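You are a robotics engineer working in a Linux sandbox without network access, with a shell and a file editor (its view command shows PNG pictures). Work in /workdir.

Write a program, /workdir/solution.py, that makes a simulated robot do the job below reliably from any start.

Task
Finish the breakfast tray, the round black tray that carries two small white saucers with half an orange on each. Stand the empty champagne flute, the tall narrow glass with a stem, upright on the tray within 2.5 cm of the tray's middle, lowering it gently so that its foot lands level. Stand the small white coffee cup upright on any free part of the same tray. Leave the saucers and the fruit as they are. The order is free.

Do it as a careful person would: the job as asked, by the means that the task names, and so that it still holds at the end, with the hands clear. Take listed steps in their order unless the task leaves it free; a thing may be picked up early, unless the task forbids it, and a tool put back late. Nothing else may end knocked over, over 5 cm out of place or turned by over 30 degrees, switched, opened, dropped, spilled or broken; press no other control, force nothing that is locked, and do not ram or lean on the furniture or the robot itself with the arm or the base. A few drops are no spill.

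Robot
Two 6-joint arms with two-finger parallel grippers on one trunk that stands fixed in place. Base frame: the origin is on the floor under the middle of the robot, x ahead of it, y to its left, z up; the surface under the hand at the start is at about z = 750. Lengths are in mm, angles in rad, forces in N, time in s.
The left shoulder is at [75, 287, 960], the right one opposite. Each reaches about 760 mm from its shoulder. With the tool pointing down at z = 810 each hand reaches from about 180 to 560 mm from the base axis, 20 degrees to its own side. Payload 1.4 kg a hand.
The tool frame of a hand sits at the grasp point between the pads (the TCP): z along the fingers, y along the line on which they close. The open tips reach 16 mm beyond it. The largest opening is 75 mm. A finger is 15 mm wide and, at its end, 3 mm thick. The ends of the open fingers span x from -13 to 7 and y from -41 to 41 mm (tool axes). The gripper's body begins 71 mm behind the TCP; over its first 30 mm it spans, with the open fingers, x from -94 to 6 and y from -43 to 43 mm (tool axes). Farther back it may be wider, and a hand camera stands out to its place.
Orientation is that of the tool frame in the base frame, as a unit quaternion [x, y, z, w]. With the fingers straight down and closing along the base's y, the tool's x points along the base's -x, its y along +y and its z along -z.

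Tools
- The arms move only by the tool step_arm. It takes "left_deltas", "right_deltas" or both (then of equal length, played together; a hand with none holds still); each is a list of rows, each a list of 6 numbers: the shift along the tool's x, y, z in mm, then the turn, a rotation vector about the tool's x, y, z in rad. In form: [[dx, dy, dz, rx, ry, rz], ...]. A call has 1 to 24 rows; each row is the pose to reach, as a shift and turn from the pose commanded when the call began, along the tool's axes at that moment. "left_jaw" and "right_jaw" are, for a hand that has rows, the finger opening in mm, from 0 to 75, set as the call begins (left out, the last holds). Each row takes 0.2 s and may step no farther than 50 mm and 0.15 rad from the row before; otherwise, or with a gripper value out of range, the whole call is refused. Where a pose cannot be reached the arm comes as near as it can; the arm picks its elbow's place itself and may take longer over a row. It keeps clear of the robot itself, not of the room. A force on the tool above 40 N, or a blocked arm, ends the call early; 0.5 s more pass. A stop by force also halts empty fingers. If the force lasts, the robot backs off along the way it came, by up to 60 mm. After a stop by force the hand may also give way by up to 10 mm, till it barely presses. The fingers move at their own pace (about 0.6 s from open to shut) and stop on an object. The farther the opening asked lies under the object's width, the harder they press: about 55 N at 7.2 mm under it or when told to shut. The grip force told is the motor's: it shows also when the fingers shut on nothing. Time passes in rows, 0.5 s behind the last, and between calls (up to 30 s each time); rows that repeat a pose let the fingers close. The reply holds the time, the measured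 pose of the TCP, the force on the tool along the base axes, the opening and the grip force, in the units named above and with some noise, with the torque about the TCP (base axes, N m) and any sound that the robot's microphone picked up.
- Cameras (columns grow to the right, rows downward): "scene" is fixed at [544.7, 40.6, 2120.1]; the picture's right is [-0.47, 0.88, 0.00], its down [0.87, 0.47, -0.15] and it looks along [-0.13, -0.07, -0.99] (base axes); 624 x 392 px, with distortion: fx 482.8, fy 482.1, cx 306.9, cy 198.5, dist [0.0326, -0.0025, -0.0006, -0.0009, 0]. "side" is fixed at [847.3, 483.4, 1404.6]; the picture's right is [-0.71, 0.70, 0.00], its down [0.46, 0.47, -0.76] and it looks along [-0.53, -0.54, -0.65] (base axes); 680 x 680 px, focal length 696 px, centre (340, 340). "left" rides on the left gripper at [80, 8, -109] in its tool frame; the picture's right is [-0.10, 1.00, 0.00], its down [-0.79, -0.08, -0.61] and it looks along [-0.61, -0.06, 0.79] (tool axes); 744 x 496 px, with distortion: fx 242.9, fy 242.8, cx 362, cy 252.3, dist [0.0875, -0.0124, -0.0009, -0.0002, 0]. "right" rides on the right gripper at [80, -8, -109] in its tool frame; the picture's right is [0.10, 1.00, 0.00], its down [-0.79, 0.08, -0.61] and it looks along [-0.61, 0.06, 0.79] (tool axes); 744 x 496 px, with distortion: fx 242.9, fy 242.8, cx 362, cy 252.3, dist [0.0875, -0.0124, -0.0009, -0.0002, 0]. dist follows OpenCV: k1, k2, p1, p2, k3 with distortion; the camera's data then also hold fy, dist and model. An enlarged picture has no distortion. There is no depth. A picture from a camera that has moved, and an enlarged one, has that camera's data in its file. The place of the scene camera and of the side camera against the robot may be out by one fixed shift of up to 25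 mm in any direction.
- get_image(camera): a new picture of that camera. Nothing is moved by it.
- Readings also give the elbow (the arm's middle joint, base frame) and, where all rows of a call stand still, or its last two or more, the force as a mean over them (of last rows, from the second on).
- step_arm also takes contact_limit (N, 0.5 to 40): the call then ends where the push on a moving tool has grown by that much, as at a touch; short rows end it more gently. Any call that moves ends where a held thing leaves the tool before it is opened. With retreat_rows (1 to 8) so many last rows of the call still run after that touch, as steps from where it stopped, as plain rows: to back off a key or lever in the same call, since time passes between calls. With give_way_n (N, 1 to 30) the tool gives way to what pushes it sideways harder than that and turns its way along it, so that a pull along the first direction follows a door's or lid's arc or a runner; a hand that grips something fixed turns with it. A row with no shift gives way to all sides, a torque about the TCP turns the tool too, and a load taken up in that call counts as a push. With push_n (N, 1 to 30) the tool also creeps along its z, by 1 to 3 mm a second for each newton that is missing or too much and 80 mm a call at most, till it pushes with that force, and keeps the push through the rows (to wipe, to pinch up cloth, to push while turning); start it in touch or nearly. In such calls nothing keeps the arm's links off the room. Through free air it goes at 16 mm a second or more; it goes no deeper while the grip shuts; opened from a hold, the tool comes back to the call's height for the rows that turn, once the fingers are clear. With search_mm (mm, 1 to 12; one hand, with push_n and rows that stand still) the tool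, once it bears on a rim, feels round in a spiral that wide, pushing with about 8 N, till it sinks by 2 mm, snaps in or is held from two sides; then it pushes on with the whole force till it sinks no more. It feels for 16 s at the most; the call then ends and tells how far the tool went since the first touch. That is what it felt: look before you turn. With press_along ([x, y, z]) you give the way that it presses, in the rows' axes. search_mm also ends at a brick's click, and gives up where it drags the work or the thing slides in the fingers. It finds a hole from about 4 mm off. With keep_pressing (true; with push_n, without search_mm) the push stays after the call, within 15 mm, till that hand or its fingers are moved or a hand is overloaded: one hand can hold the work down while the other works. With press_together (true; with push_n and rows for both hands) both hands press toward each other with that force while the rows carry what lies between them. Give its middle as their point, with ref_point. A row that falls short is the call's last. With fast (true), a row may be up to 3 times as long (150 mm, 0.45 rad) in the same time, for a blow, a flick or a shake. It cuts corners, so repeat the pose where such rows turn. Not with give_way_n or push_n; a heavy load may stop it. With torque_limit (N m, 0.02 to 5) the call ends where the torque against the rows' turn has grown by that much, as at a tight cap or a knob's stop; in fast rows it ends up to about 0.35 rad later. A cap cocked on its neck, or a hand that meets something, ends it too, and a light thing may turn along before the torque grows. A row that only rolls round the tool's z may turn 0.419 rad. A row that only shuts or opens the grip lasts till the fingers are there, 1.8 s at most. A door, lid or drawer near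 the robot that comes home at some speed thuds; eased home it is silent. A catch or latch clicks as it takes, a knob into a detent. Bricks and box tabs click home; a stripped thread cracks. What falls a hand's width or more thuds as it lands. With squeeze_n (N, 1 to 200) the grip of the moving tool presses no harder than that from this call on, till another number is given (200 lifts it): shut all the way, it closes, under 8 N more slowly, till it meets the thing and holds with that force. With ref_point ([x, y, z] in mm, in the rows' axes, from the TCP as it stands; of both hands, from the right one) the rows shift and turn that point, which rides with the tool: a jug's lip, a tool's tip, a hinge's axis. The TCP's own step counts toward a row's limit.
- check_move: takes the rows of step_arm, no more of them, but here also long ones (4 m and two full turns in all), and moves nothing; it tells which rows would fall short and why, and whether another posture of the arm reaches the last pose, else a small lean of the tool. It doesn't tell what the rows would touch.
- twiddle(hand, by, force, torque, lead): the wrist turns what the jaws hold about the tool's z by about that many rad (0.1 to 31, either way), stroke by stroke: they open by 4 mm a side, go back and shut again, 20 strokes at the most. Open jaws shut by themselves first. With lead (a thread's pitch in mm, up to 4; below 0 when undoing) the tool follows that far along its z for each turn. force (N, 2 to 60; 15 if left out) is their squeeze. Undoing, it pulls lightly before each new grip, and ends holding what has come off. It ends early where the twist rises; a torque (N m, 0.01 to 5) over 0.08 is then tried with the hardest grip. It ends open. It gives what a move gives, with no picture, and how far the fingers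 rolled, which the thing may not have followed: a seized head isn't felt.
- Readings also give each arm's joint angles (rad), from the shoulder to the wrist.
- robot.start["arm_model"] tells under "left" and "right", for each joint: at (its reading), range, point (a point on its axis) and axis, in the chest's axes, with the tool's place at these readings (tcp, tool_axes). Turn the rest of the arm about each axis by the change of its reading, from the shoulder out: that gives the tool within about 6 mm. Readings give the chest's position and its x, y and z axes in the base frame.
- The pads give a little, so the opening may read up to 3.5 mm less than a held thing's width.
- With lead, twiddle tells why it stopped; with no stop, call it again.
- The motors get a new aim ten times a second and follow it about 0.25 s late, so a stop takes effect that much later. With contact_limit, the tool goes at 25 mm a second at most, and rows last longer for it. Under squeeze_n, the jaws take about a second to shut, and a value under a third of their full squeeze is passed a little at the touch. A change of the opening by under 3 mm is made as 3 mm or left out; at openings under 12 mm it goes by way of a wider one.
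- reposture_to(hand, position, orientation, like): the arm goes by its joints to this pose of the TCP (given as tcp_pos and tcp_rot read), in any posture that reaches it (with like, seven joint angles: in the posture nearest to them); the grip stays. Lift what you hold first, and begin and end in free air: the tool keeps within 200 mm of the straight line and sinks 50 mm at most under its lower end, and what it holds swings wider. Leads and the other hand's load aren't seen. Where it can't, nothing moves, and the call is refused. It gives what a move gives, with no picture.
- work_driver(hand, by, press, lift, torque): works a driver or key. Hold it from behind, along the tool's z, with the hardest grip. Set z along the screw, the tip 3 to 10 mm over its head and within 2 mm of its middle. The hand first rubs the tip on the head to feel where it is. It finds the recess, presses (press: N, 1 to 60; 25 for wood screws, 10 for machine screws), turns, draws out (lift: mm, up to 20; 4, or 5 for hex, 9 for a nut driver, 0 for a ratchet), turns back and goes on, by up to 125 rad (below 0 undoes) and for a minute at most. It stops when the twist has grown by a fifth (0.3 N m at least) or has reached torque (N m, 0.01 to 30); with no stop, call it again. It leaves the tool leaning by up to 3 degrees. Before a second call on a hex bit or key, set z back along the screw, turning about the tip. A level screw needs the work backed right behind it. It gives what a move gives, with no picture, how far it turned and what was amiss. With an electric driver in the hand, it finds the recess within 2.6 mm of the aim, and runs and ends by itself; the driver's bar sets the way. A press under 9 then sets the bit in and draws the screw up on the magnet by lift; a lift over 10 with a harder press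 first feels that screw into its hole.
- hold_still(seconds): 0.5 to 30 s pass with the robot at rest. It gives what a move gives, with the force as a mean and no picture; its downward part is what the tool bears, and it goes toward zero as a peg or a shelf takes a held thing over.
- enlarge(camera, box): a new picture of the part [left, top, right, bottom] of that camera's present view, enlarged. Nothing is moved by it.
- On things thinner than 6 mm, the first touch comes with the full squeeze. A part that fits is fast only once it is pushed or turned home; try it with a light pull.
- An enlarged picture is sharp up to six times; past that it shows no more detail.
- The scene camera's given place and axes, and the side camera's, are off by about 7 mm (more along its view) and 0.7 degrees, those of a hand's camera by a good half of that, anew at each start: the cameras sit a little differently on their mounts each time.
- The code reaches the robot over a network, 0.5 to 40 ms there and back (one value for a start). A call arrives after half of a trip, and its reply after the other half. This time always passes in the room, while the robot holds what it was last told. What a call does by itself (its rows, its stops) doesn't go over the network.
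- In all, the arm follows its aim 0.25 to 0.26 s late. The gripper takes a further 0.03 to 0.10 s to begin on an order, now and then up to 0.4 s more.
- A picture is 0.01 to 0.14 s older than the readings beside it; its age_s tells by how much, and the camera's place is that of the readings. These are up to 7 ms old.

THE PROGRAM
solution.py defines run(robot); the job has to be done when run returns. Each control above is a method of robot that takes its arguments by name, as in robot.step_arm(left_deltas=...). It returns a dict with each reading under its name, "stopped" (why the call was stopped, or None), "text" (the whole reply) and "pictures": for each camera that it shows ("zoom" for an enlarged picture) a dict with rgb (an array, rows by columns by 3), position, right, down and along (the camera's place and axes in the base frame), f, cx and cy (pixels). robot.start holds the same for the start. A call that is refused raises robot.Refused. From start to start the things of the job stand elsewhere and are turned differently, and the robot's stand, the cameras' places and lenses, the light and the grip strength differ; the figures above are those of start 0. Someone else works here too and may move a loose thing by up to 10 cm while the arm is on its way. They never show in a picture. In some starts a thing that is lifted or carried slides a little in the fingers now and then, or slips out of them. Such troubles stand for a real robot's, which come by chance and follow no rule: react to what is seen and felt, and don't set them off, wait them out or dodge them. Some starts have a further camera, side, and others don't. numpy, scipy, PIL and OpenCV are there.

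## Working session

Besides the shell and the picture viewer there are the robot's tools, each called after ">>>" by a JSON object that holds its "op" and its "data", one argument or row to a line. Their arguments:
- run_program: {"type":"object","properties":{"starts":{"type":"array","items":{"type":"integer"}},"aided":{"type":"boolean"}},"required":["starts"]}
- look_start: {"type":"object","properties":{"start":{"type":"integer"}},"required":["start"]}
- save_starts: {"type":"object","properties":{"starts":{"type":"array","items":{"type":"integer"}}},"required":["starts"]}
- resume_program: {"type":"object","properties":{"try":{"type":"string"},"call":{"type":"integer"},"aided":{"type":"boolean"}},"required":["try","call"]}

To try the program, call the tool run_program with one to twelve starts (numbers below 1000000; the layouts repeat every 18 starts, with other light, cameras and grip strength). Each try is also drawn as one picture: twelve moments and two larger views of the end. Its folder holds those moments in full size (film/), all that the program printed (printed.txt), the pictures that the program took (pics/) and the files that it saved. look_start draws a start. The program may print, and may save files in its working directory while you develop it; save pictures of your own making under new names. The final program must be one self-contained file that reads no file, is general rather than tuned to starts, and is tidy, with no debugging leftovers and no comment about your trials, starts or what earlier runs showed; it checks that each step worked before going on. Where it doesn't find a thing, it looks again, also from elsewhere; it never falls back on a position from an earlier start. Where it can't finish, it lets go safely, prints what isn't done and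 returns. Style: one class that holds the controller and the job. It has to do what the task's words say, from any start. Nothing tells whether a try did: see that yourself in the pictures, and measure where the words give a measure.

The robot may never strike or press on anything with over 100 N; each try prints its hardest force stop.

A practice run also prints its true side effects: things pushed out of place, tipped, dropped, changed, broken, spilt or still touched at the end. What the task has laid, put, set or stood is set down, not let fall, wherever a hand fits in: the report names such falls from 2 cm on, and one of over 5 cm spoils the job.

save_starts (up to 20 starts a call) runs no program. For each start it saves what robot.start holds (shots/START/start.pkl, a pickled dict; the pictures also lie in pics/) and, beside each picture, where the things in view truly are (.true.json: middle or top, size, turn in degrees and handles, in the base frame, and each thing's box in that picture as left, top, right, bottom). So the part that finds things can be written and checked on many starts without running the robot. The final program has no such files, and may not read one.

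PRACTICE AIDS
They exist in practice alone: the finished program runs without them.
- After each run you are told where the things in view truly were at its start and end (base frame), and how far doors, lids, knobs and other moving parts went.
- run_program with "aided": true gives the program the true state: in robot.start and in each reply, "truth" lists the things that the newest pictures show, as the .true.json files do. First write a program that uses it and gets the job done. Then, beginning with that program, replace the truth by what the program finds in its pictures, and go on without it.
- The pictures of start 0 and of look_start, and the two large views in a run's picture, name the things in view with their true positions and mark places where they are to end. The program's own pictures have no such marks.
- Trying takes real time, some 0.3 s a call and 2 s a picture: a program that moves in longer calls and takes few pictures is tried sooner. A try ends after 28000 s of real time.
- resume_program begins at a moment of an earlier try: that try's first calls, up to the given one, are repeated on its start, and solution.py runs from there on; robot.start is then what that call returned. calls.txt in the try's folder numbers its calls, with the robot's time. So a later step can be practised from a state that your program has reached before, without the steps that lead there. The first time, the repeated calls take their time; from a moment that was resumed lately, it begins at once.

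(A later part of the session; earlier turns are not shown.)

View /workdir/pics/m0.png

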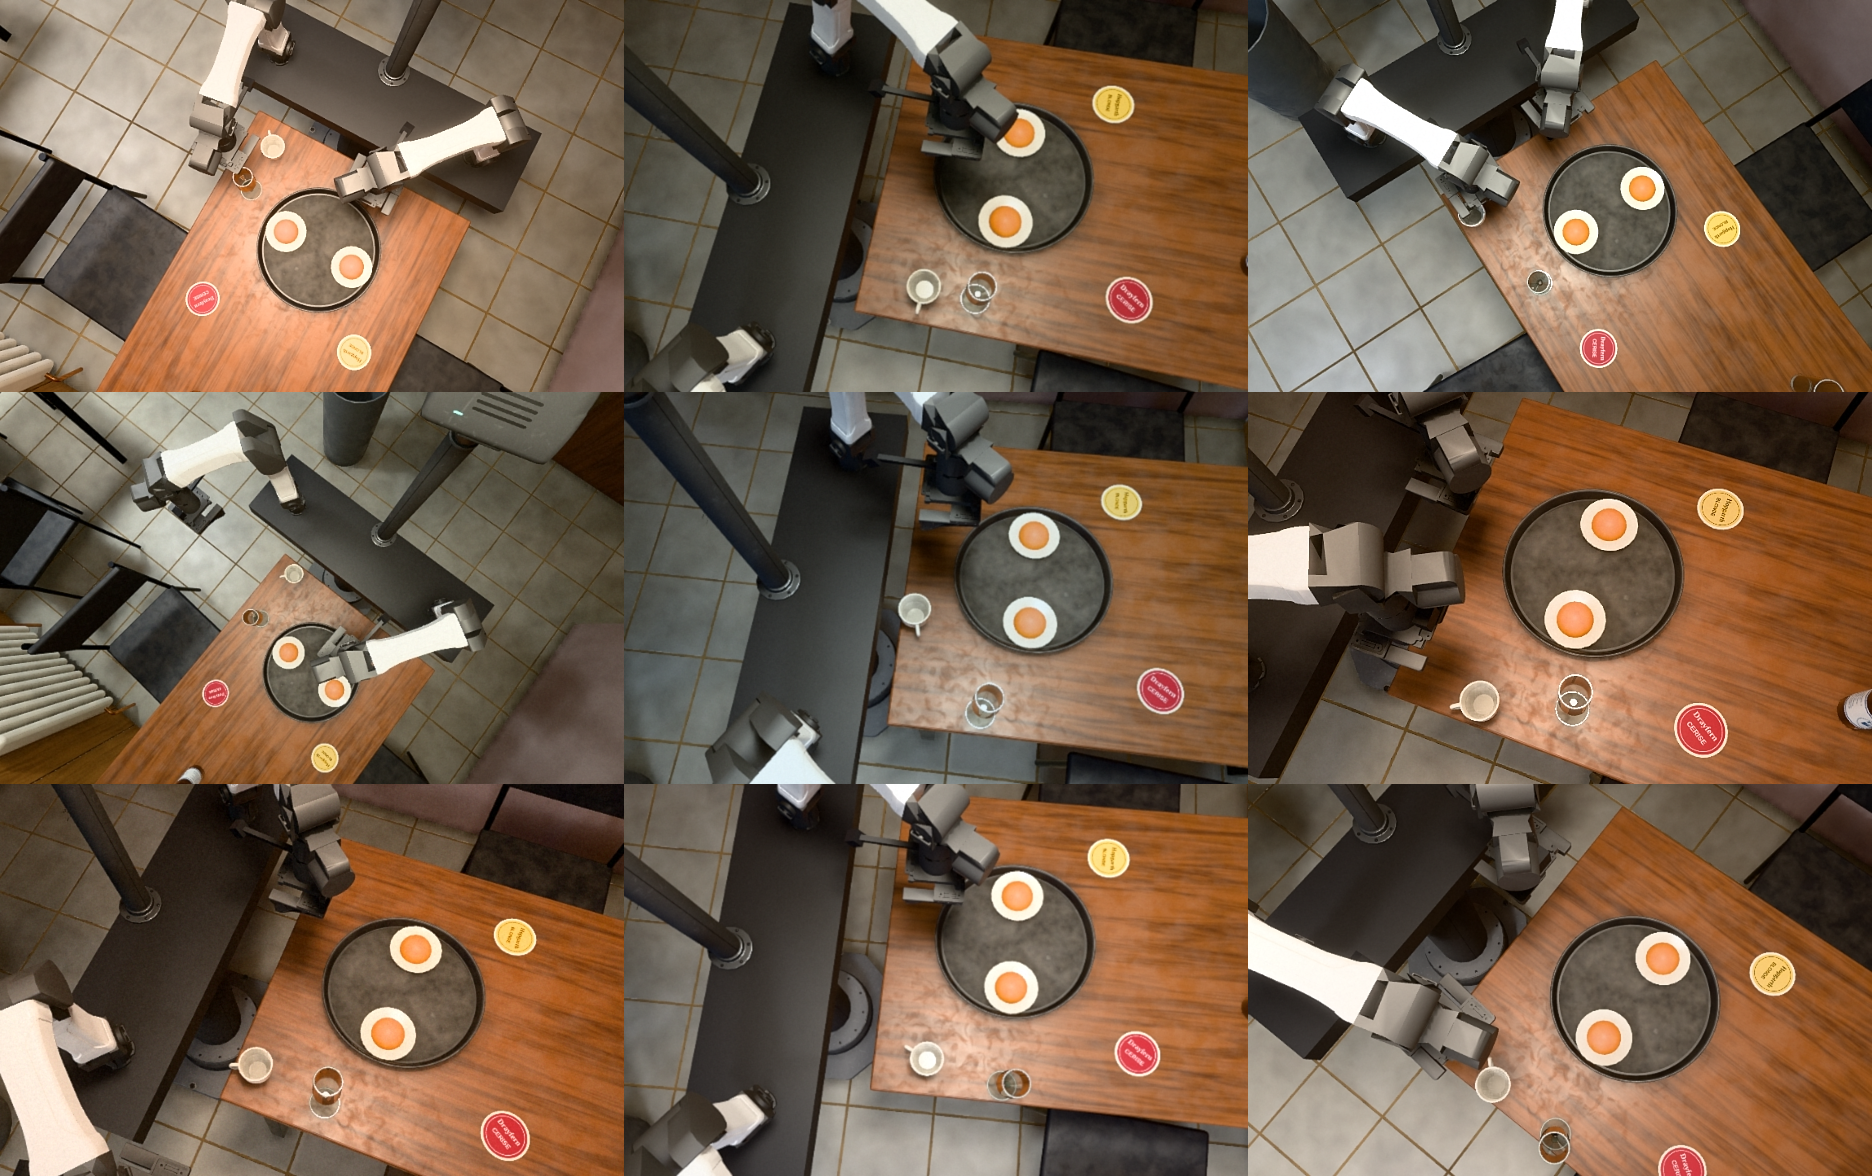

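View /workdir/pics/m1.png

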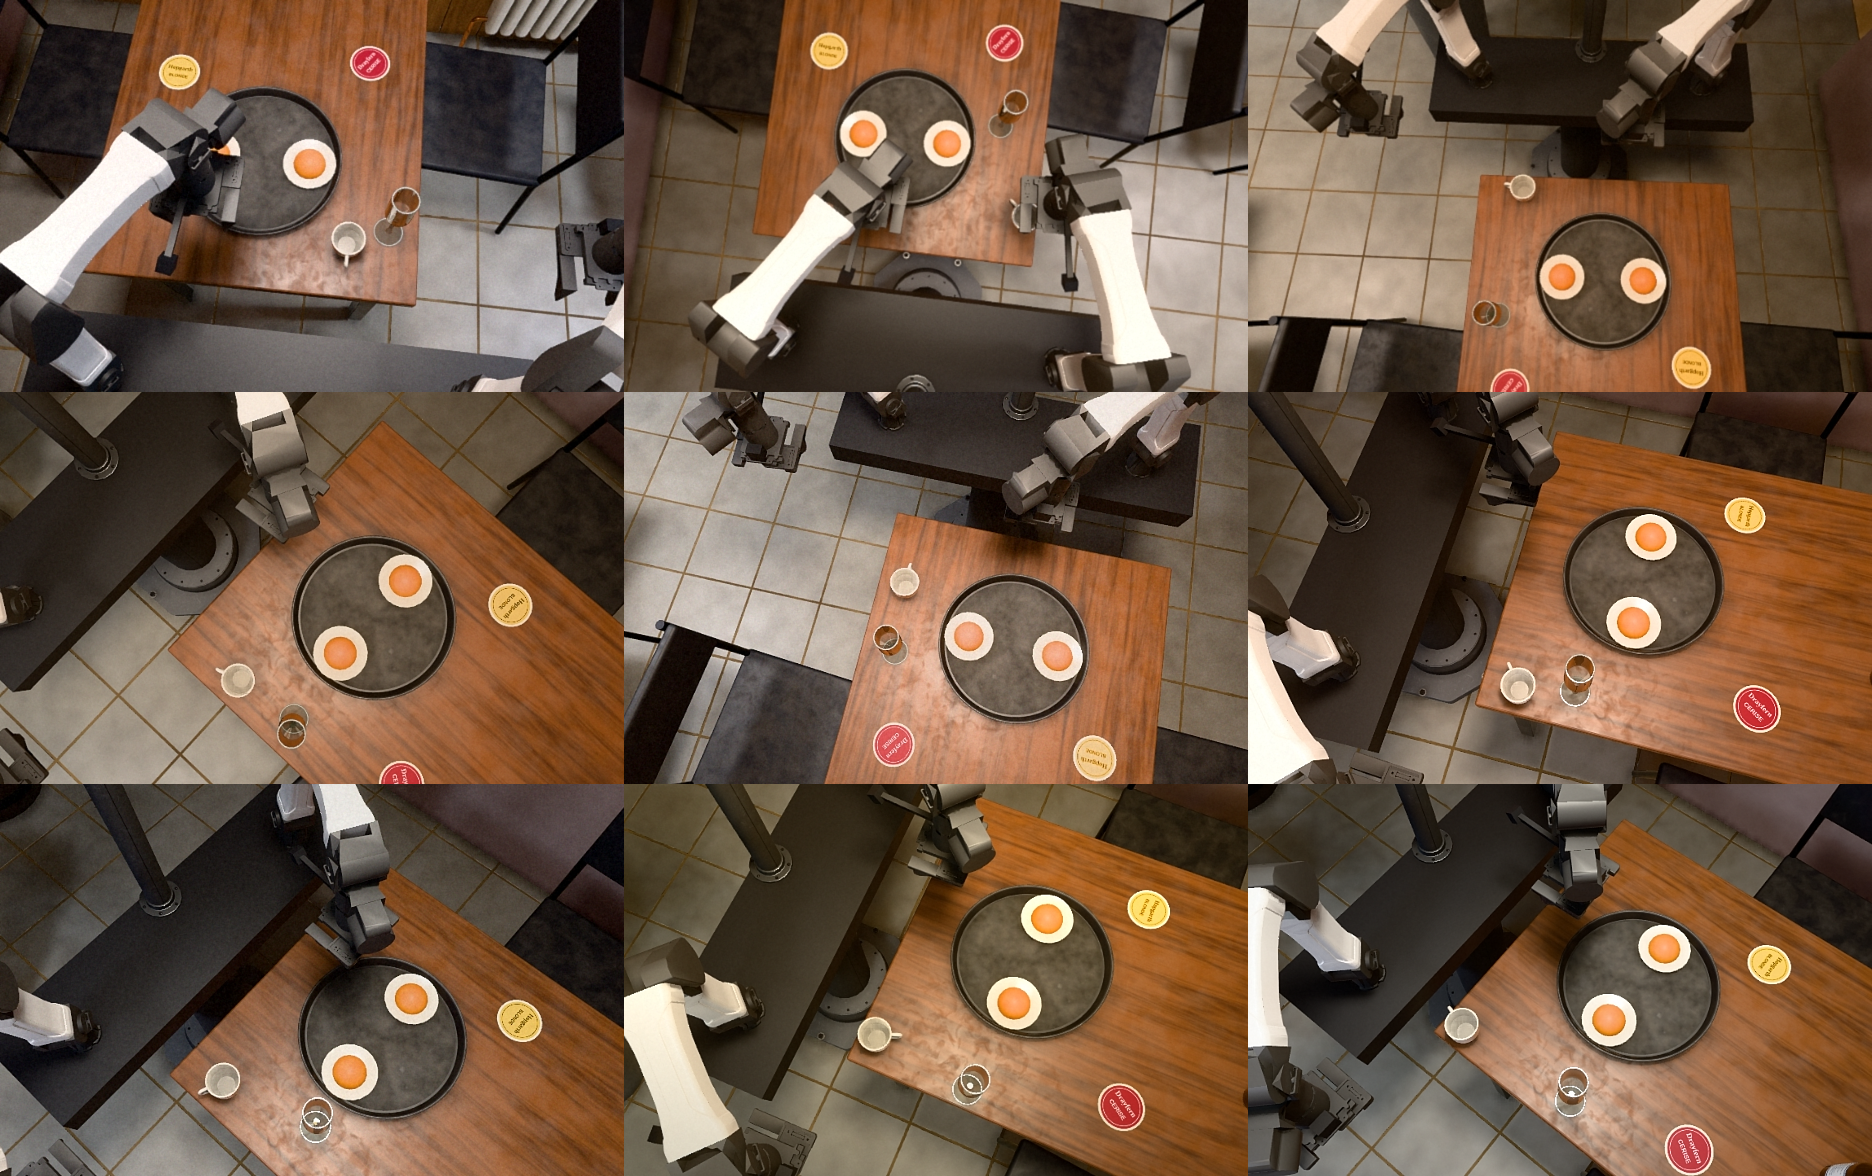

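```bash
cd /workdir; python3 -c "
from PIL import Image
W=Image.new('RGB',(400*5,400*4))
for k,i in enumerate(range(20)):
    W.paste(Image.open(f'shots/{i}/pics/000_side.png').resize((400,400)),(400*(k%5),400*(k//5)))
W.save(f'pics/m0.png')
W=Image.new('RGB',(620*3,413*3))
for k,(i,c) in enumerate([(2,'right'),(5,'right'),(8,'right'),(10,'right'),(18,'right'),(1,'right'),(4,'left'),(9,'left'),(12,'left')]):
    W.paste(Image.open(f'shots/{i}/pics/000_{c}.png').resize((620,413)),(620*(k%3),413*(k//3)))
W.save(f'pics/m1.png')
"; for i in $(seq 0 19); do cat shots/$i/pics/000_side.json; echo; done; for i in $(seq 0 8); do cat shots/$i/pics/000_right.json; echo; done
```

```text
{"position": [847.3, 483.4, 1404.6], "right": [-0.7102, 0.704, 0.0], "down": [0.461, 0.465, -0.7558], "along": [-0.5321, -0.5368, -0.6548], "f": 696.5, "cx": 340.0, "cy": 340.0, "age_s": 0.109}
{"position": [767.4, -709.6, 1483.9], "right": [0.8379, 0.5459, 0.0], "down": [0.3025, -0.4643, -0.8325], "along": [-0.4544, 0.6975, -0.5541], "f": 693.1, "cx": 340.0, "cy": 340.0, "age_s": 0.019}
{"position": [489.0, 713.1, 1424.0], "right": [-0.9969, 0.0791, 0.0], "down": [0.0496, 0.6252, -0.7789], "along": [-0.0616, -0.7765, -0.6271], "f": 830.6, "cx": 340.0, "cy": 340.0, "age_s": 0.094}
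{"position": [774.2, -628.2, 1576.2], "right": [0.8248, 0.5654, 0.0], "down": [0.3571, -0.521, -0.7753], "along": [-0.4384, 0.6395, -0.6316], "f": 771.0, "cx": 340.0, "cy": 340.0, "age_s": 0.075}
{"position": [-190.6, -676.9, 1980.3], "right": [0.8096, -0.587, 0.0], "down": [-0.4685, -0.6461, -0.6026], "along": [0.3537, 0.4878, -0.7981], "f": 934.1, "cx": 340.0, "cy": 340.0, "age_s": 0.03}
{"position": [813.6, 912.5, 1603.2], "right": [-0.9233, 0.3842, 0.0], "down": [0.2351, 0.565, -0.7909], "along": [-0.3039, -0.7302, -0.6119], "f": 934.1, "cx": 340.0, "cy": 340.0, "age_s": 0.078}
{"position": [852.0, 350.2, 1584.7], "right": [-0.6407, 0.7678, 0.0], "down": [0.6135, 0.512, -0.6012], "along": [-0.4615, -0.3852, -0.7991], "f": 644.6, "cx": 340.0, "cy": 340.0, "age_s": 0.11}
{"position": [863.1, -594.2, 1588.5], "right": [0.8041, 0.5945, 0.0], "down": [0.3921, -0.5304, -0.7516], "along": [-0.4468, 0.6044, -0.6597], "f": 813.9, "cx": 340.0, "cy": 340.0, "age_s": 0.104}
{"position": [1082.9, 643.7, 2240.1], "right": [-0.7625, 0.6469, 0.0], "down": [0.5442, 0.6415, -0.5407], "along": [-0.3498, -0.4123, -0.8412], "f": 934.1, "cx": 340.0, "cy": 340.0, "age_s": 0.095}
{"position": [1210.7, -40.2, 1391.6], "right": [-0.003, 1.0, 0.0], "down": [0.5569, 0.0017, -0.8306], "along": [-0.8306, -0.0025, -0.5569], "f": 681.0, "cx": 340.0, "cy": 340.0, "age_s": 0.113}
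{"position": [747.8, 390.5, 1622.5], "right": [-0.7898, 0.6134, 0.0], "down": [0.521, 0.6707, -0.5279], "along": [-0.3238, -0.4169, -0.8493], "f": 637.0, "cx": 340.0, "cy": 340.0, "age_s": 0.042}
{"position": [367.6, 953.2, 1619.1], "right": [-0.9967, -0.0814, 0.0], "down": [-0.0476, 0.5826, -0.8113], "along": [0.066, -0.8086, -0.5846], "f": 934.1, "cx": 340.0, "cy": 340.0, "age_s": 0.074}
{"position": [742.5, -662.3, 1609.4], "right": [0.9217, 0.388, 0.0], "down": [0.261, -0.62, -0.7399], "along": [-0.2871, 0.6819, -0.6727], "f": 871.7, "cx": 340.0, "cy": 340.0, "age_s": 0.11}
{"position": [543.1, 544.3, 1569.0], "right": [-0.9832, 0.1825, 0.0], "down": [0.1458, 0.7853, -0.6017], "along": [-0.1098, -0.5915, -0.7988], "f": 756.5, "cx": 340.0, "cy": 340.0, "age_s": 0.097}
{"position": [867.7, 255.0, 1666.6], "right": [-0.5592, 0.829, 0.0], "down": [0.7133, 0.4811, -0.5097], "along": [-0.4226, -0.285, -0.8604], "f": 638.0, "cx": 340.0, "cy": 340.0, "age_s": 0.046}
{"position": [1067.1, -842.1, 1693.2], "right": [0.7753, 0.6316, 0.0], "down": [0.3533, -0.4337, -0.8289], "along": [-0.5235, 0.6427, -0.5594], "f": 934.1, "cx": 340.0, "cy": 340.0, "age_s": 0.04}
{"position": [772.0, 550.3, 1439.0], "right": [-0.8454, 0.5342, 0.0], "down": [0.36, 0.5697, -0.7388], "along": [-0.3946, -0.6245, -0.674], "f": 686.2, "cx": 340.0, "cy": 340.0, "age_s": 0.089}
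{"position": [937.7, 344.7, 1466.1], "right": [-0.5893, 0.8079, 0.0], "down": [0.5626, 0.4104, -0.7177], "along": [-0.5798, -0.423, -0.6963], "f": 684.0, "cx": 340.0, "cy": 340.0, "age_s": 0.088}
{"position": [938.1, 259.2, 1481.1], "right": [-0.4563, 0.8898, 0.0], "down": [0.6429, 0.3297, -0.6913], "along": [-0.6152, -0.3154, -0.7225], "f": 671.0, "cx": 340.0, "cy": 340.0, "age_s": 0.034}
{"position": [852.8, 590.1, 1931.3], "right": [-0.7427, 0.6697, 0.0], "down": [0.5619, 0.6232, -0.5439], "along": [-0.3642, -0.404, -0.8391], "f": 910.6, "cx": 340.0, "cy": 340.0, "age_s": 0.101}
{"position": [257.8, -265.2, 1097.0], "right": [-0.0957, 0.9954, 0.008], "down": [0.7862, 0.0707, 0.614], "along": [0.6106, 0.0651, -0.7893], "f": 242.9, "cx": 362.0, "cy": 252.3, "fy": 242.8, "dist": [0.0875, -0.0124, -0.0009, -0.0002, 0], "model": "radial", "age_s": 0.12}
{"position": [187.7, -466.9, 1095.0], "right": [-0.0944, 0.9955, -0.0097], "down": [0.7877, 0.0807, 0.6109], "along": [0.6089, 0.0501, -0.7917], "f": 242.9, "cx": 362.0, "cy": 252.3, "fy": 242.8, "dist": [0.0875, -0.0124, -0.0009, -0.0002, 0], "model": "radial", "age_s": 0.016}
{"position": [217.3, -159.5, 1096.9], "right": [-0.0982, 0.9951, 0.0118], "down": [0.7831, 0.07, 0.6179], "along": [0.6141, 0.0699, -0.7862], "f": 242.9, "cx": 362.0, "cy": 252.3, "fy": 242.8, "dist": [0.0875, -0.0124, -0.0009, -0.0002, 0], "model": "radial", "age_s": 0.027}
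{"position": [168.8, -484.1, 1097.2], "right": [-0.0996, 0.995, -0.0091], "down": [0.7901, 0.0846, 0.6072], "along": [0.6049, 0.0532, -0.7945], "f": 242.9, "cx": 362.0, "cy": 252.3, "fy": 242.8, "dist": [0.0875, -0.0124, -0.0009, -0.0002, 0], "model": "radial", "age_s": 0.088}
{"position": [179.8, -473.0, 1095.9], "right": [-0.0966, 0.9953, -0.01], "down": [0.7877, 0.0826, 0.6105], "along": [0.6085, 0.0511, -0.7919], "f": 242.9, "cx": 362.0, "cy": 252.3, "fy": 242.8, "dist": [0.0875, -0.0124, -0.0009, -0.0002, 0], "model": "radial", "age_s": 0.027}
{"position": [213.4, -165.5, 1097.1], "right": [-0.0993, 0.995, 0.0077], "down": [0.7879, 0.0739, 0.6114], "along": [0.6077, 0.0668, -0.7914], "f": 242.9, "cx": 362.0, "cy": 252.3, "fy": 242.8, "dist": [0.0875, -0.0124, -0.0009, -0.0002, 0], "model": "radial", "age_s": 0.026}
{"position": [147.1, -504.5, 1096.3], "right": [-0.094, 0.9955, -0.013], "down": [0.787, 0.0823, 0.6115], "along": [0.6097, 0.0472, -0.7911], "f": 242.9, "cx": 362.0, "cy": 252.3, "fy": 242.8, "dist": [0.0875, -0.0124, -0.0009, -0.0002, 0], "model": "radial", "age_s": 0.114}
{"position": [166.3, -489.7, 1096.6], "right": [-0.0954, 0.9954, -0.0122], "down": [0.7896, 0.0832, 0.608], "along": [0.6062, 0.0483, -0.7938], "f": 242.9, "cx": 362.0, "cy": 252.3, "fy": 242.8, "dist": [0.0875, -0.0124, -0.0009, -0.0002, 0], "model": "radial", "age_s": 0.029}
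{"position": [250.1, -223.5, 1097.1], "right": [-0.0974, 0.9953, 0.0076], "down": [0.786, 0.0723, 0.614], "along": [0.6106, 0.0657, -0.7893], "f": 242.9, "cx": 362.0, "cy": 252.3, "fy": 242.8, "dist": [0.0875, -0.0124, -0.0009, -0.0002, 0], "model": "radial", "age_s": 0.075}
```

View /workdir/pics/m0.png

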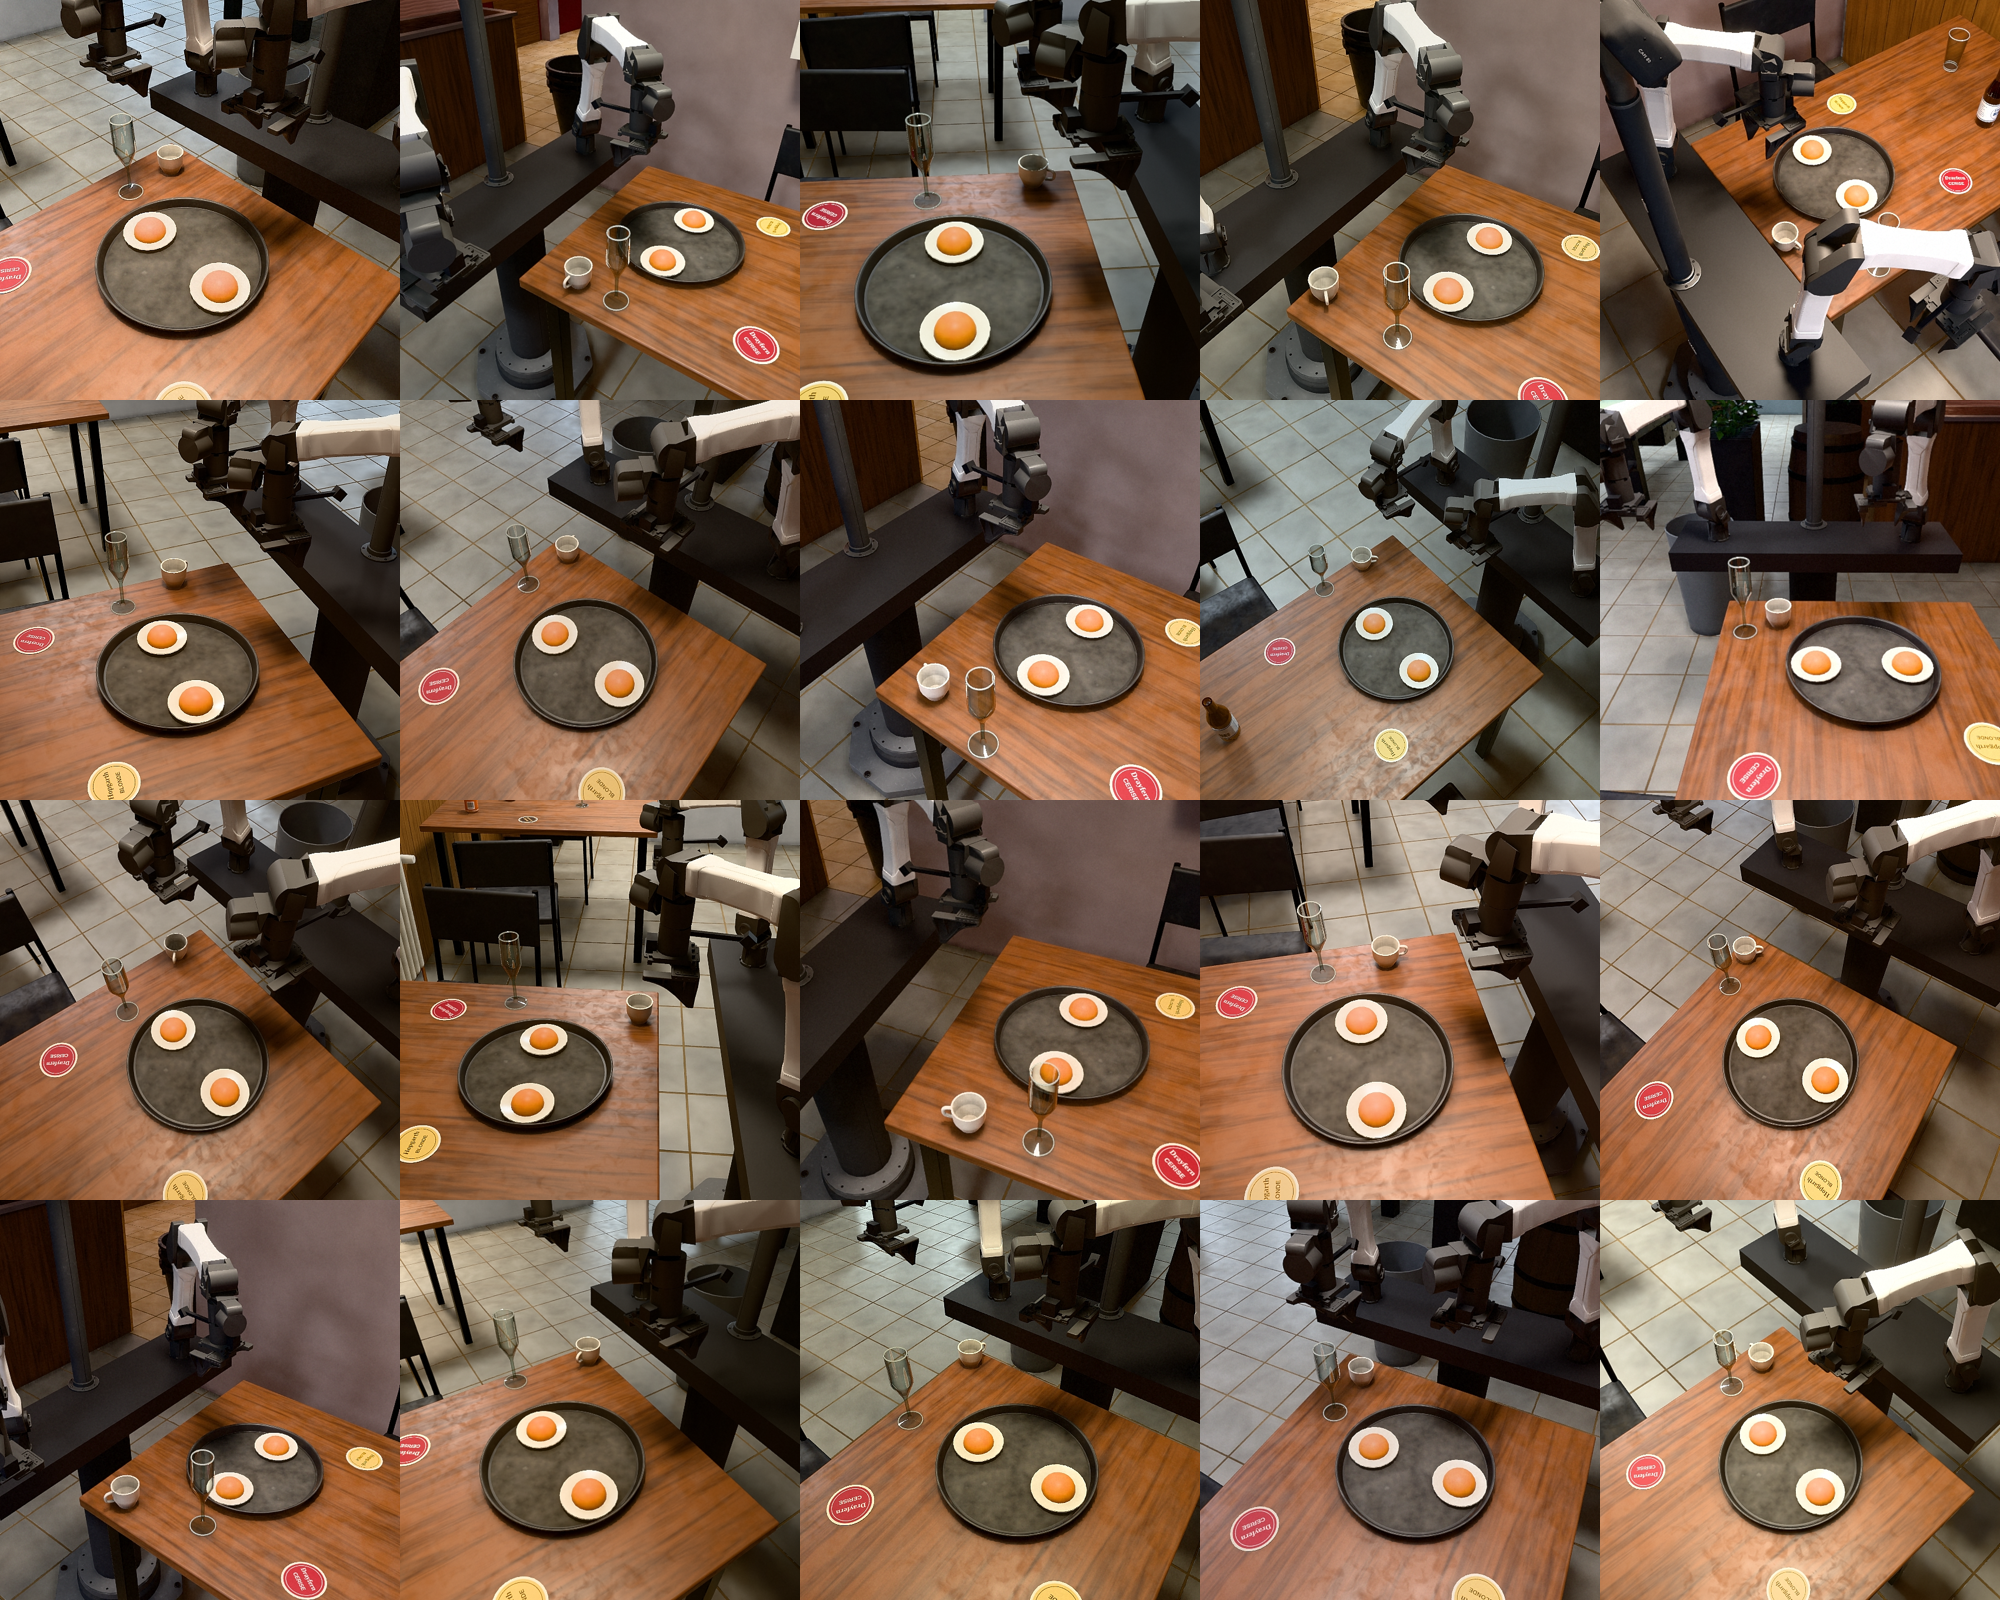

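View /workdir/pics/m1.png

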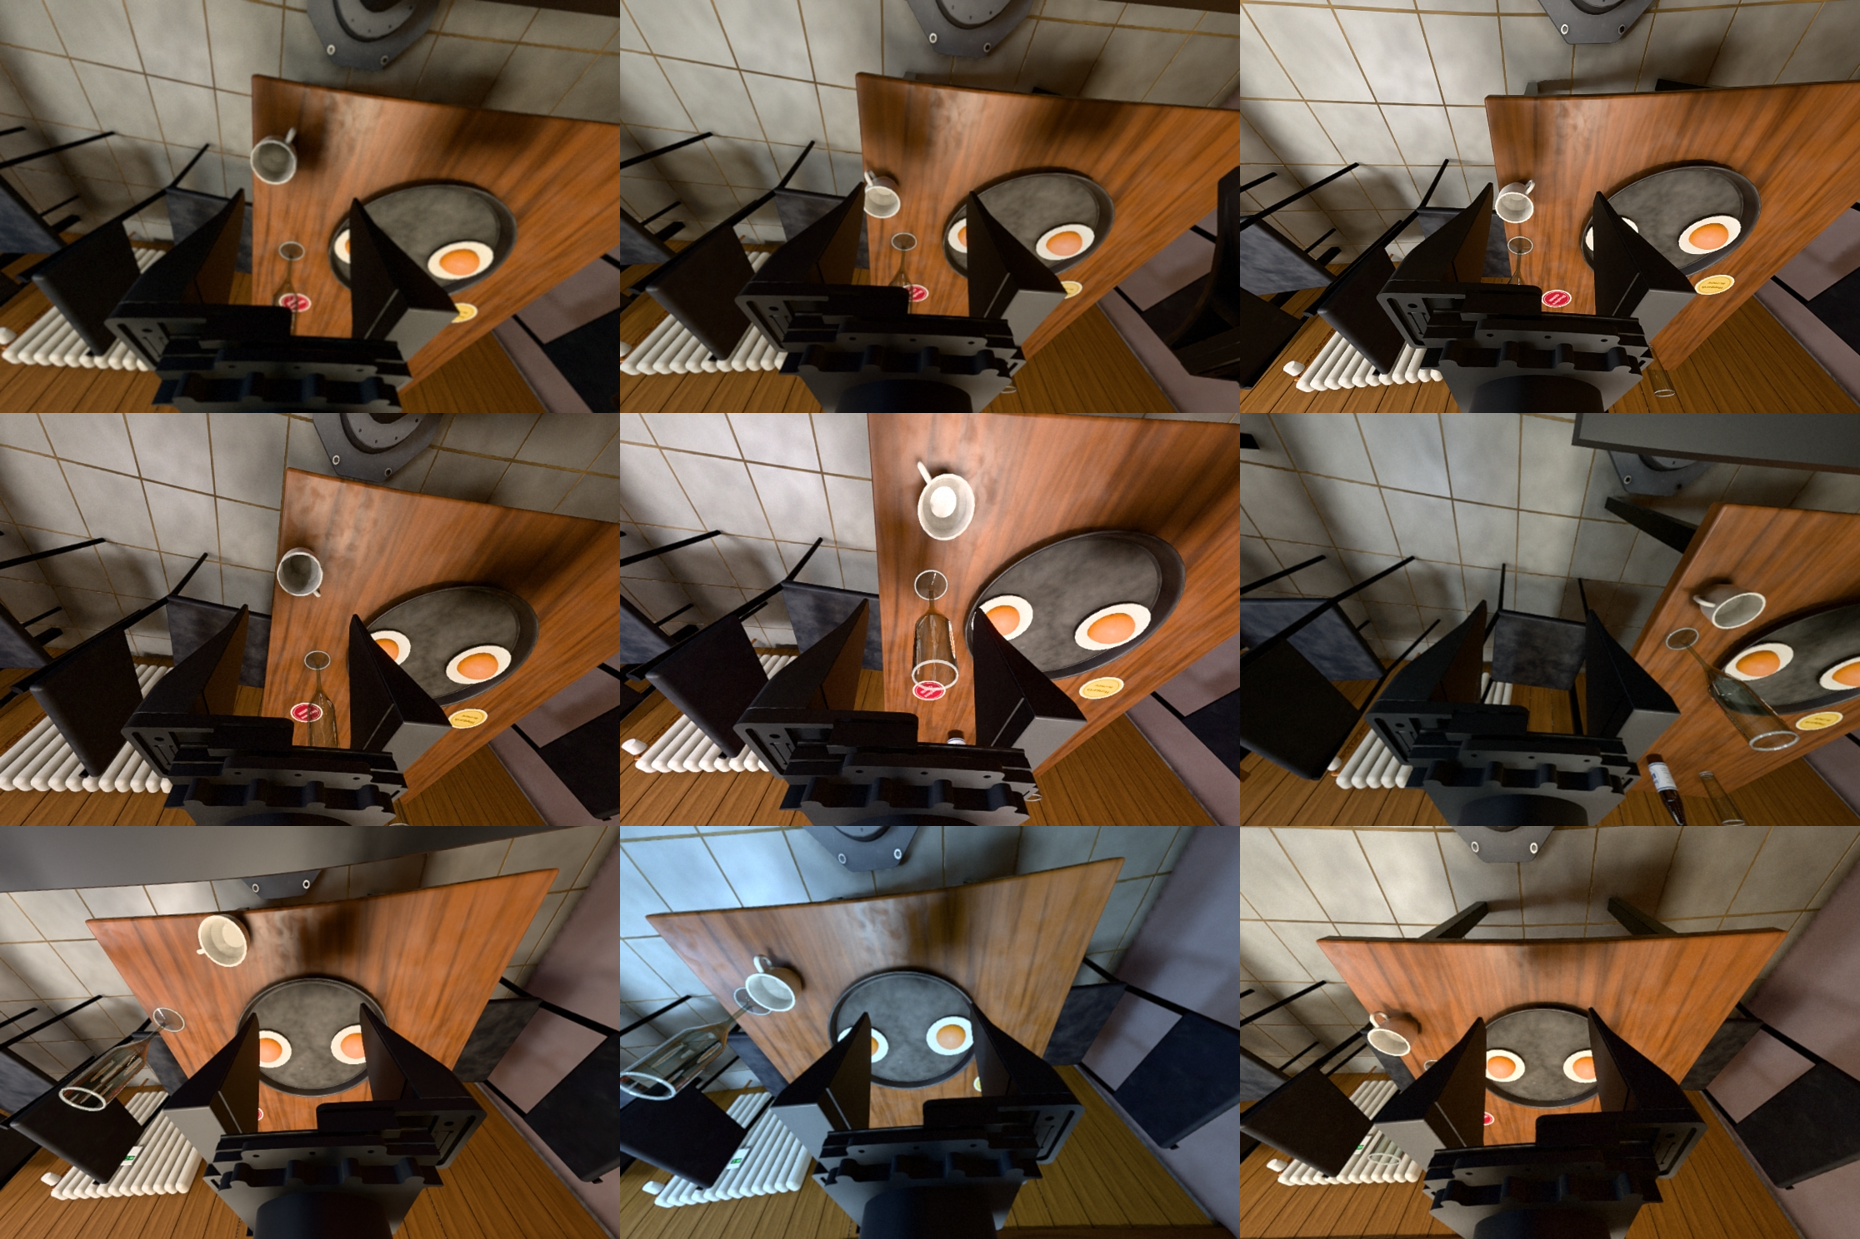

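```bash
mkdir -p /workdir/dev; cd /workdir; cat > dev/lib.py <<'E'
import pickle,numpy as np,json,glob,cv2
from scipy.spatial.transform import Rotation as Rot
from scipy.optimize import least_squares
def load(i):
    s=pickle.load(open(f'/workdir/shots/{i}/start.pkl','rb'))
    th={}
    for f in glob.glob(f'/workdir/shots/{i}/pics/*.true.json'):
        for t in json.load(open(f))['things']:
            th[(t['name'],tuple(t['centre']))]=t
    return s,list(th.values())
def proj(p,P,R=None,C=None):
    if R is None: R=np.array([p['right'],p['down'],p['along']])
    if C is None: C=np.array(p['position'])
    q=(np.asarray(P,float)-C)@R.T
    x,y=q[...,0]/q[...,2],q[...,1]/q[...,2]
    if 'dist' in p:
        k1,k2,p1,p2,k3=p['dist']; r2=x*x+y*y; g=1+k1*r2+k2*r2**2+k3*r2**3
        x,y=x*g+2*p1*x*y+p2*(r2+2*x*x),y*g+p1*(r2+2*y*y)+2*p2*x*y
    return np.stack([p['f']*x+p['cx'],p.get('fy',p['f'])*y+p['cy']],-1)
def fk(m,q):
    R=np.eye(3);t=np.zeros(3)
    for a,p,ax,qq in zip(m['at'],m['point'],m['axis'],q):
        r=Rot.from_rotvec(np.array(ax)*(qq-a)).as_matrix();p=np.array(p)
        t=t+R@(p-r@p);R=R@r
    return R@m['tcp']+t+[0,0,960],R@np.array(m['tool_axes']).T
def toolR(yaw,pitch):
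    z=np.array([np.cos(yaw)*np.cos(pitch),np.sin(yaw)*np.cos(pitch),-np.sin(pitch)]);y=np.array([-np.sin(yaw),np.cos(yaw),0])
    return np.stack([np.cross(y,z),y,z],1)
def ik(m,P,R,q0=None):
    idx=[0,1,3,4,5,6];rg=np.array(m['range'])[idx]
    def full(x):
        q=np.zeros(7);q[idx]=x;return q
    def f(x):
        p,r=fk(m,full(x));return np.r_[p-P,200*Rot.from_matrix(r@R.T).as_rotvec()]
    r=least_squares(f,np.array(m['at'] if q0 is None else q0)[idx],bounds=rg.T)
    return full(r.x),np.linalg.norm(r.fun)
E
cat > dev/t1.py <<'E'
from lib import *
import itertools
np.set_printoptions(precision=2,suppress=True,linewidth=150)
for i in range(0,12):
    s,th=load(i)
    for c in ['scene','right','left']:
        p=s['pictures'][c];ts=json.load(open(f'../shots/{i}/pics/000_{c}.true.json'))['things']
        R0=np.array([p['right'],p['down'],p['along']])
        o=[]
        for t in ts:
            if t['name'] in('orange half','coffee cup'):
                b=t['box'];o.append(np.array([(b[0]+b[2])/2,(b[1]+b[3])/2])-proj(p,t['centre']))
        print(i,c,np.round(o).tolist())
s,th=load(0);m=s['arm_model']['right']
for pitch in (10,20,30,40,50,60,75,90):
  for z in (790,910):
    ok=[d for d in range(120,800,20) if ik(m,np.array([60+d,-300,z]),toolR(0,np.radians(pitch)))[1]<1]
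    print(pitch,z,ok[0],ok[-1],len(ok)*20-20==ok[-1]-ok[0])
E
cd dev; python3 t1.py
```

```text
0 scene [[-1.0, -1.0], [-3.0, -1.0], [-1.0, -1.0]]
0 right [[17.0, -5.0], [10.0, -6.0], [5.0, -7.0]]
0 left [[-17.0, 4.0], [-4.0, 0.0], [11.0, -1.0]]
1 scene [[3.0, -2.0], [2.0, 1.0], [2.0, 1.0]]
1 right [[-2.0, 16.0], [-19.0, 5.0], [-35.0, 6.0]]
1 left [[-7.0, 3.0], [-2.0, -4.0], [-1.0, -4.0]]
2 scene [[-1.0, -4.0], [-0.0, -7.0], [-1.0, -7.0]]
2 right [[7.0, 13.0], [-9.0, 14.0], [14.0, 24.0]]
2 left [[-12.0, -8.0], [-9.0, -3.0], [-23.0, 5.0]]
3 scene [[0.0, -4.0], [-1.0, -3.0], [-0.0, -3.0]]
3 right [[-19.0, -16.0], [-44.0, -30.0], [-28.0, -20.0]]
3 left [[-29.0, 2.0], [-12.0, -8.0], [-1.0, -2.0]]
4 scene [[4.0, 7.0], [3.0, 10.0], [5.0, 10.0]]
4 right [[-37.0, 12.0], [-27.0, 0.0], [-17.0, 2.0]]
4 left [[10.0, -0.0], [-1.0, -0.0], [10.0, -3.0]]
5 scene [[13.0, 0.0], [13.0, 5.0], [12.0, 5.0]]
5 right [[-2.0, 5.0], [-19.0, -3.0], [-8.0, -2.0]]
5 left [[0.0, 20.0], [4.0, 2.0], [-15.0, -2.0]]
6 scene [[2.0, 7.0], [3.0, 10.0], [3.0, 11.0]]
6 right [[9.0, 4.0], [-3.0, -2.0], [-2.0, -1.0]]
6 left [[8.0, 10.0], [-1.0, 1.0], [6.0, 1.0]]
7 scene [[4.0, -3.0], [1.0, -0.0], [1.0, -3.0]]
7 right [[-19.0, 5.0], [-53.0, -11.0], [-33.0, -10.0]]
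7 left [[-4.0, 6.0], [2.0, 2.0], [17.0, 1.0]]
8 scene [[4.0, 16.0], [5.0, 15.0], [4.0, 14.0]]Traceback (most recent call last):
  File "/workdir/dev/t1.py", line 12, in <module>
    b=t['box'];o.append(np.array([(b[0]+b[2])/2,(b[1]+b[3])/2])-proj(p,t['centre']))
      ~^^^^^^^
KeyError: 'box'
```

```bash
cd /workdir/dev; sed -i 's/for i in range(0,12)/for i in range(0)/' t1.py; python3 t1.py; cat ../shots/8/pics/000_right.true.json | head -c 900
```

```text
10 790 480 740 True
10 910 340 760 True
20 790 380 740 True
20 910 280 740 True
30 790 300 720 True
30 910 180 700 True
40 790 260 680 True
40 910 140 660 True
50 790 220 640 True
50 910 120 620 True
60 790 160 600 True
60 910 120 580 True
75 790 120 540 True
75 910 120 520 True
90 790 120 480 True
90 910 120 440 True
{"time_s": 0.0, "things": [{"name": "champagne flute", "centre": [617.0, -267.0, 852.0], "size": [62.0, 62.0, 205.0], "yaw": 177.0, "tilt": 0, "foot_top_z": [750.0, 955.0], "box": [321, 283, 351, 342]}, {"name": "round tray", "centre": [580.0, 50.0, 762.0], "size": [350.0, 350.0, 24.0], "yaw": 180.0, "tilt": 0, "foot_top_z": [750.0, 774.0], "box": [409, 197, 627, 336]}, {"name": "coffee cup", "centre": [455.0, -256.0, 779.0], "size": [90.0, 65.0, 58.0], "yaw": 139.0, "tilt": 0, "foot_top_z": [750.0, 808.0], "box": [306, 215, 354, 267]}, {"name": "orange half", "centre": [580.0, -55.0, 774.0], "size": [72.0, 72.0, 32.0], "yaw": 180.0, "tilt": 0, "foot_top_z": [758.0, 790.0]}, {"name": "saucer", "centre": [580.0, -55.0, 756.0], "size": [100.0, 95.0, 4.0], "yaw": 180.0, "tilt": 0, "foot_top_z": [754.0, 758.0], "box": [415, 261, 478, 302]}, {"name": "orange half", "centre": [580.0, 155.0, 77
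```

```bash
cd /workdir; cat > dev/head.py <<'E'
import numpy as np,pickle,time,cv2
from scipy.spatial.transform import Rotation as Rot
np.set_printoptions(precision=2,suppress=True,linewidth=170)
def proj(p,P):
    R=np.array([p['right'],p['down'],p['along']]);q=(np.asarray(P,float)-p['position'])@R.T
    x,y=q[...,0]/q[...,2],q[...,1]/q[...,2]
    if 'dist' in p:
        k1,k2,p1,p2,k3=p['dist']; r2=x*x+y*y; g=1+k1*r2+k2*r2**2+k3*r2**3
        x,y=x*g+2*p1*x*y+p2*(r2+2*x*x),y*g+p1*(r2+2*y*y)+2*p2*x*y
    return np.stack([p['f']*x+p['cx'],p.get('fy',p['f'])*y+p['cy']],-1)
def toolR(yaw,pitch):
    z=np.array([np.cos(yaw)*np.cos(pitch),np.sin(yaw)*np.cos(pitch),-np.sin(pitch)]);y=np.array([-np.sin(yaw),np.cos(yaw),0])
    return np.stack([np.cross(y,z),y,z],1)
class X:
    def __init__(s,robot): s.r=robot;s.s=robot.start;s.n=0;s.truth={}; s.upd(robot.start)
    def upd(s,r):
        t=r.get('truth')
        if t:
            for x in (t['things'] if isinstance(t,dict) else t): s.truth[x['name']]=x
        if 'right_tcp_pos' in r: s.s=r
        return r
    def pose(s,h): return np.array(s.s[h+'_tcp_pos']),Rot.from_quat(s.s[h+'_tcp_rot']).as_matrix()
    def save(s,name,r):
        r=dict(r);r['last']={k:v for k,v in s.s.items() if k!='pictures'}
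        pickle.dump(r,open(f'{s.n:02d}_{name}.pkl','wb'));s.n+=1
    def go(s,h,P,R,jaw=None,step=35,**kw):
        p,r=s.pose(h);d=r.T@(P-p);w=Rot.from_matrix(r.T@R).as_rotvec()
        n=int(max(1,np.ceil(np.linalg.norm(d)/step),np.ceil(np.linalg.norm(w)/0.13)))
        rows=[list(np.r_[d,w]*k/n) for k in range(1,n+1)]
        a={h+'_deltas':rows}
        if jaw is not None:a[h+'_jaw']=jaw
        t=time.time();o=s.upd(s.r.step_arm(**a,**kw));p,r=s.pose(h)
        print('go',h,n,'t',o['time_s'],'err',p-P,np.degrees(Rot.from_matrix(r@R.T).as_rotvec()),'F',o[h+'_wrist_force'],'w',o[h+'_width'],o[h+'_finger_force'],o['stopped'],list(o['pictures']),round(time.time()-t,1))
        return o
    def pic(s,c,name):
        o=s.upd(s.r.get_image(camera=c));s.save(name,o);return o['pictures'][c]
    def zoom(s,c,name,uv,w,h=None):
        h=h or w
        o=s.upd(s.r.enlarge(camera=c,box=[int(uv[0]-w),int(uv[1]-h),int(uv[0]+w),int(uv[1]+h)]));s.save(name,o);return o
E
cat dev/head.py > solution.py; cat >> solution.py <<'E'
def run(robot):
    x=X(robot);print(type(robot.start['truth']),[a for a in dir(robot) if a[0]!='_'])
    fl=np.array(x.truth['champagne flute']['centre']);cu=np.array(x.truth['coffee cup']['centre']);tr=np.array(x.truth['round tray']['centre'])
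    sd=robot.start['pictures']['side'];sc=robot.start['pictures']['scene']
    o=x.zoom('side','sflute',proj(sd,fl),100);print(o['text'],{k:(v.shape if k=='rgb' else v) for k,v in o['pictures']['zoom'].items()},list(o))
    x.zoom('side','scup',proj(sd,cu),55)
    x.go('left',np.array([300,350,1050]),toolR(0,np.pi/2))
    x.go('right',np.array([300,-256,1050]),toolR(0,np.pi/2))
    x.go('right',np.array([260,-480,1050]),toolR(0,np.pi/2))
    o=x.zoom('scene','ctray',proj(sc,tr),90);print({k:(v.shape if k=='rgb' else v) for k,v in o['pictures']['zoom'].items()})
    o=x.zoom('scene','call',proj(sc,tr),200,140);print({k:(v.shape if k=='rgb' else v) for k,v in o['pictures']['zoom'].items()})
    x.zoom('scene','cflute',proj(sc,(fl+cu)/2),55)
    yaw=np.arctan2(fl[1]+300,fl[0]-60);R=toolR(yaw,np.radians(30));G=np.array([fl[0],fl[1],905]);u=np.array([np.cos(yaw),np.sin(yaw),0])
    x.go('right',G-u*120+[0,0,130],R)
    x.pic('right','r0')
    for k in range(3):o=x.go('right',G-u*120+[0,0,30],R)
    print(o['text'])
    x.pic('right','r1')
    o=x.zoom('right','r1z',(372,248),372,248);print({k:(v.shape if k=='rgb' else v) for k,v in o['pictures']['zoom'].items()})
    for k in range(3):x.go('right',G-u*75,R)
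    x.pic('right','r2')
    x.zoom('right','r2z',(362,200),180,180)
    x.pic('side','s2')
    x.go('right',G-u*75,R,jaw=0)
    x.upd(robot.hold_still(seconds=1))
    x.pic('right','r3')
E
```

```text
(no output)
```

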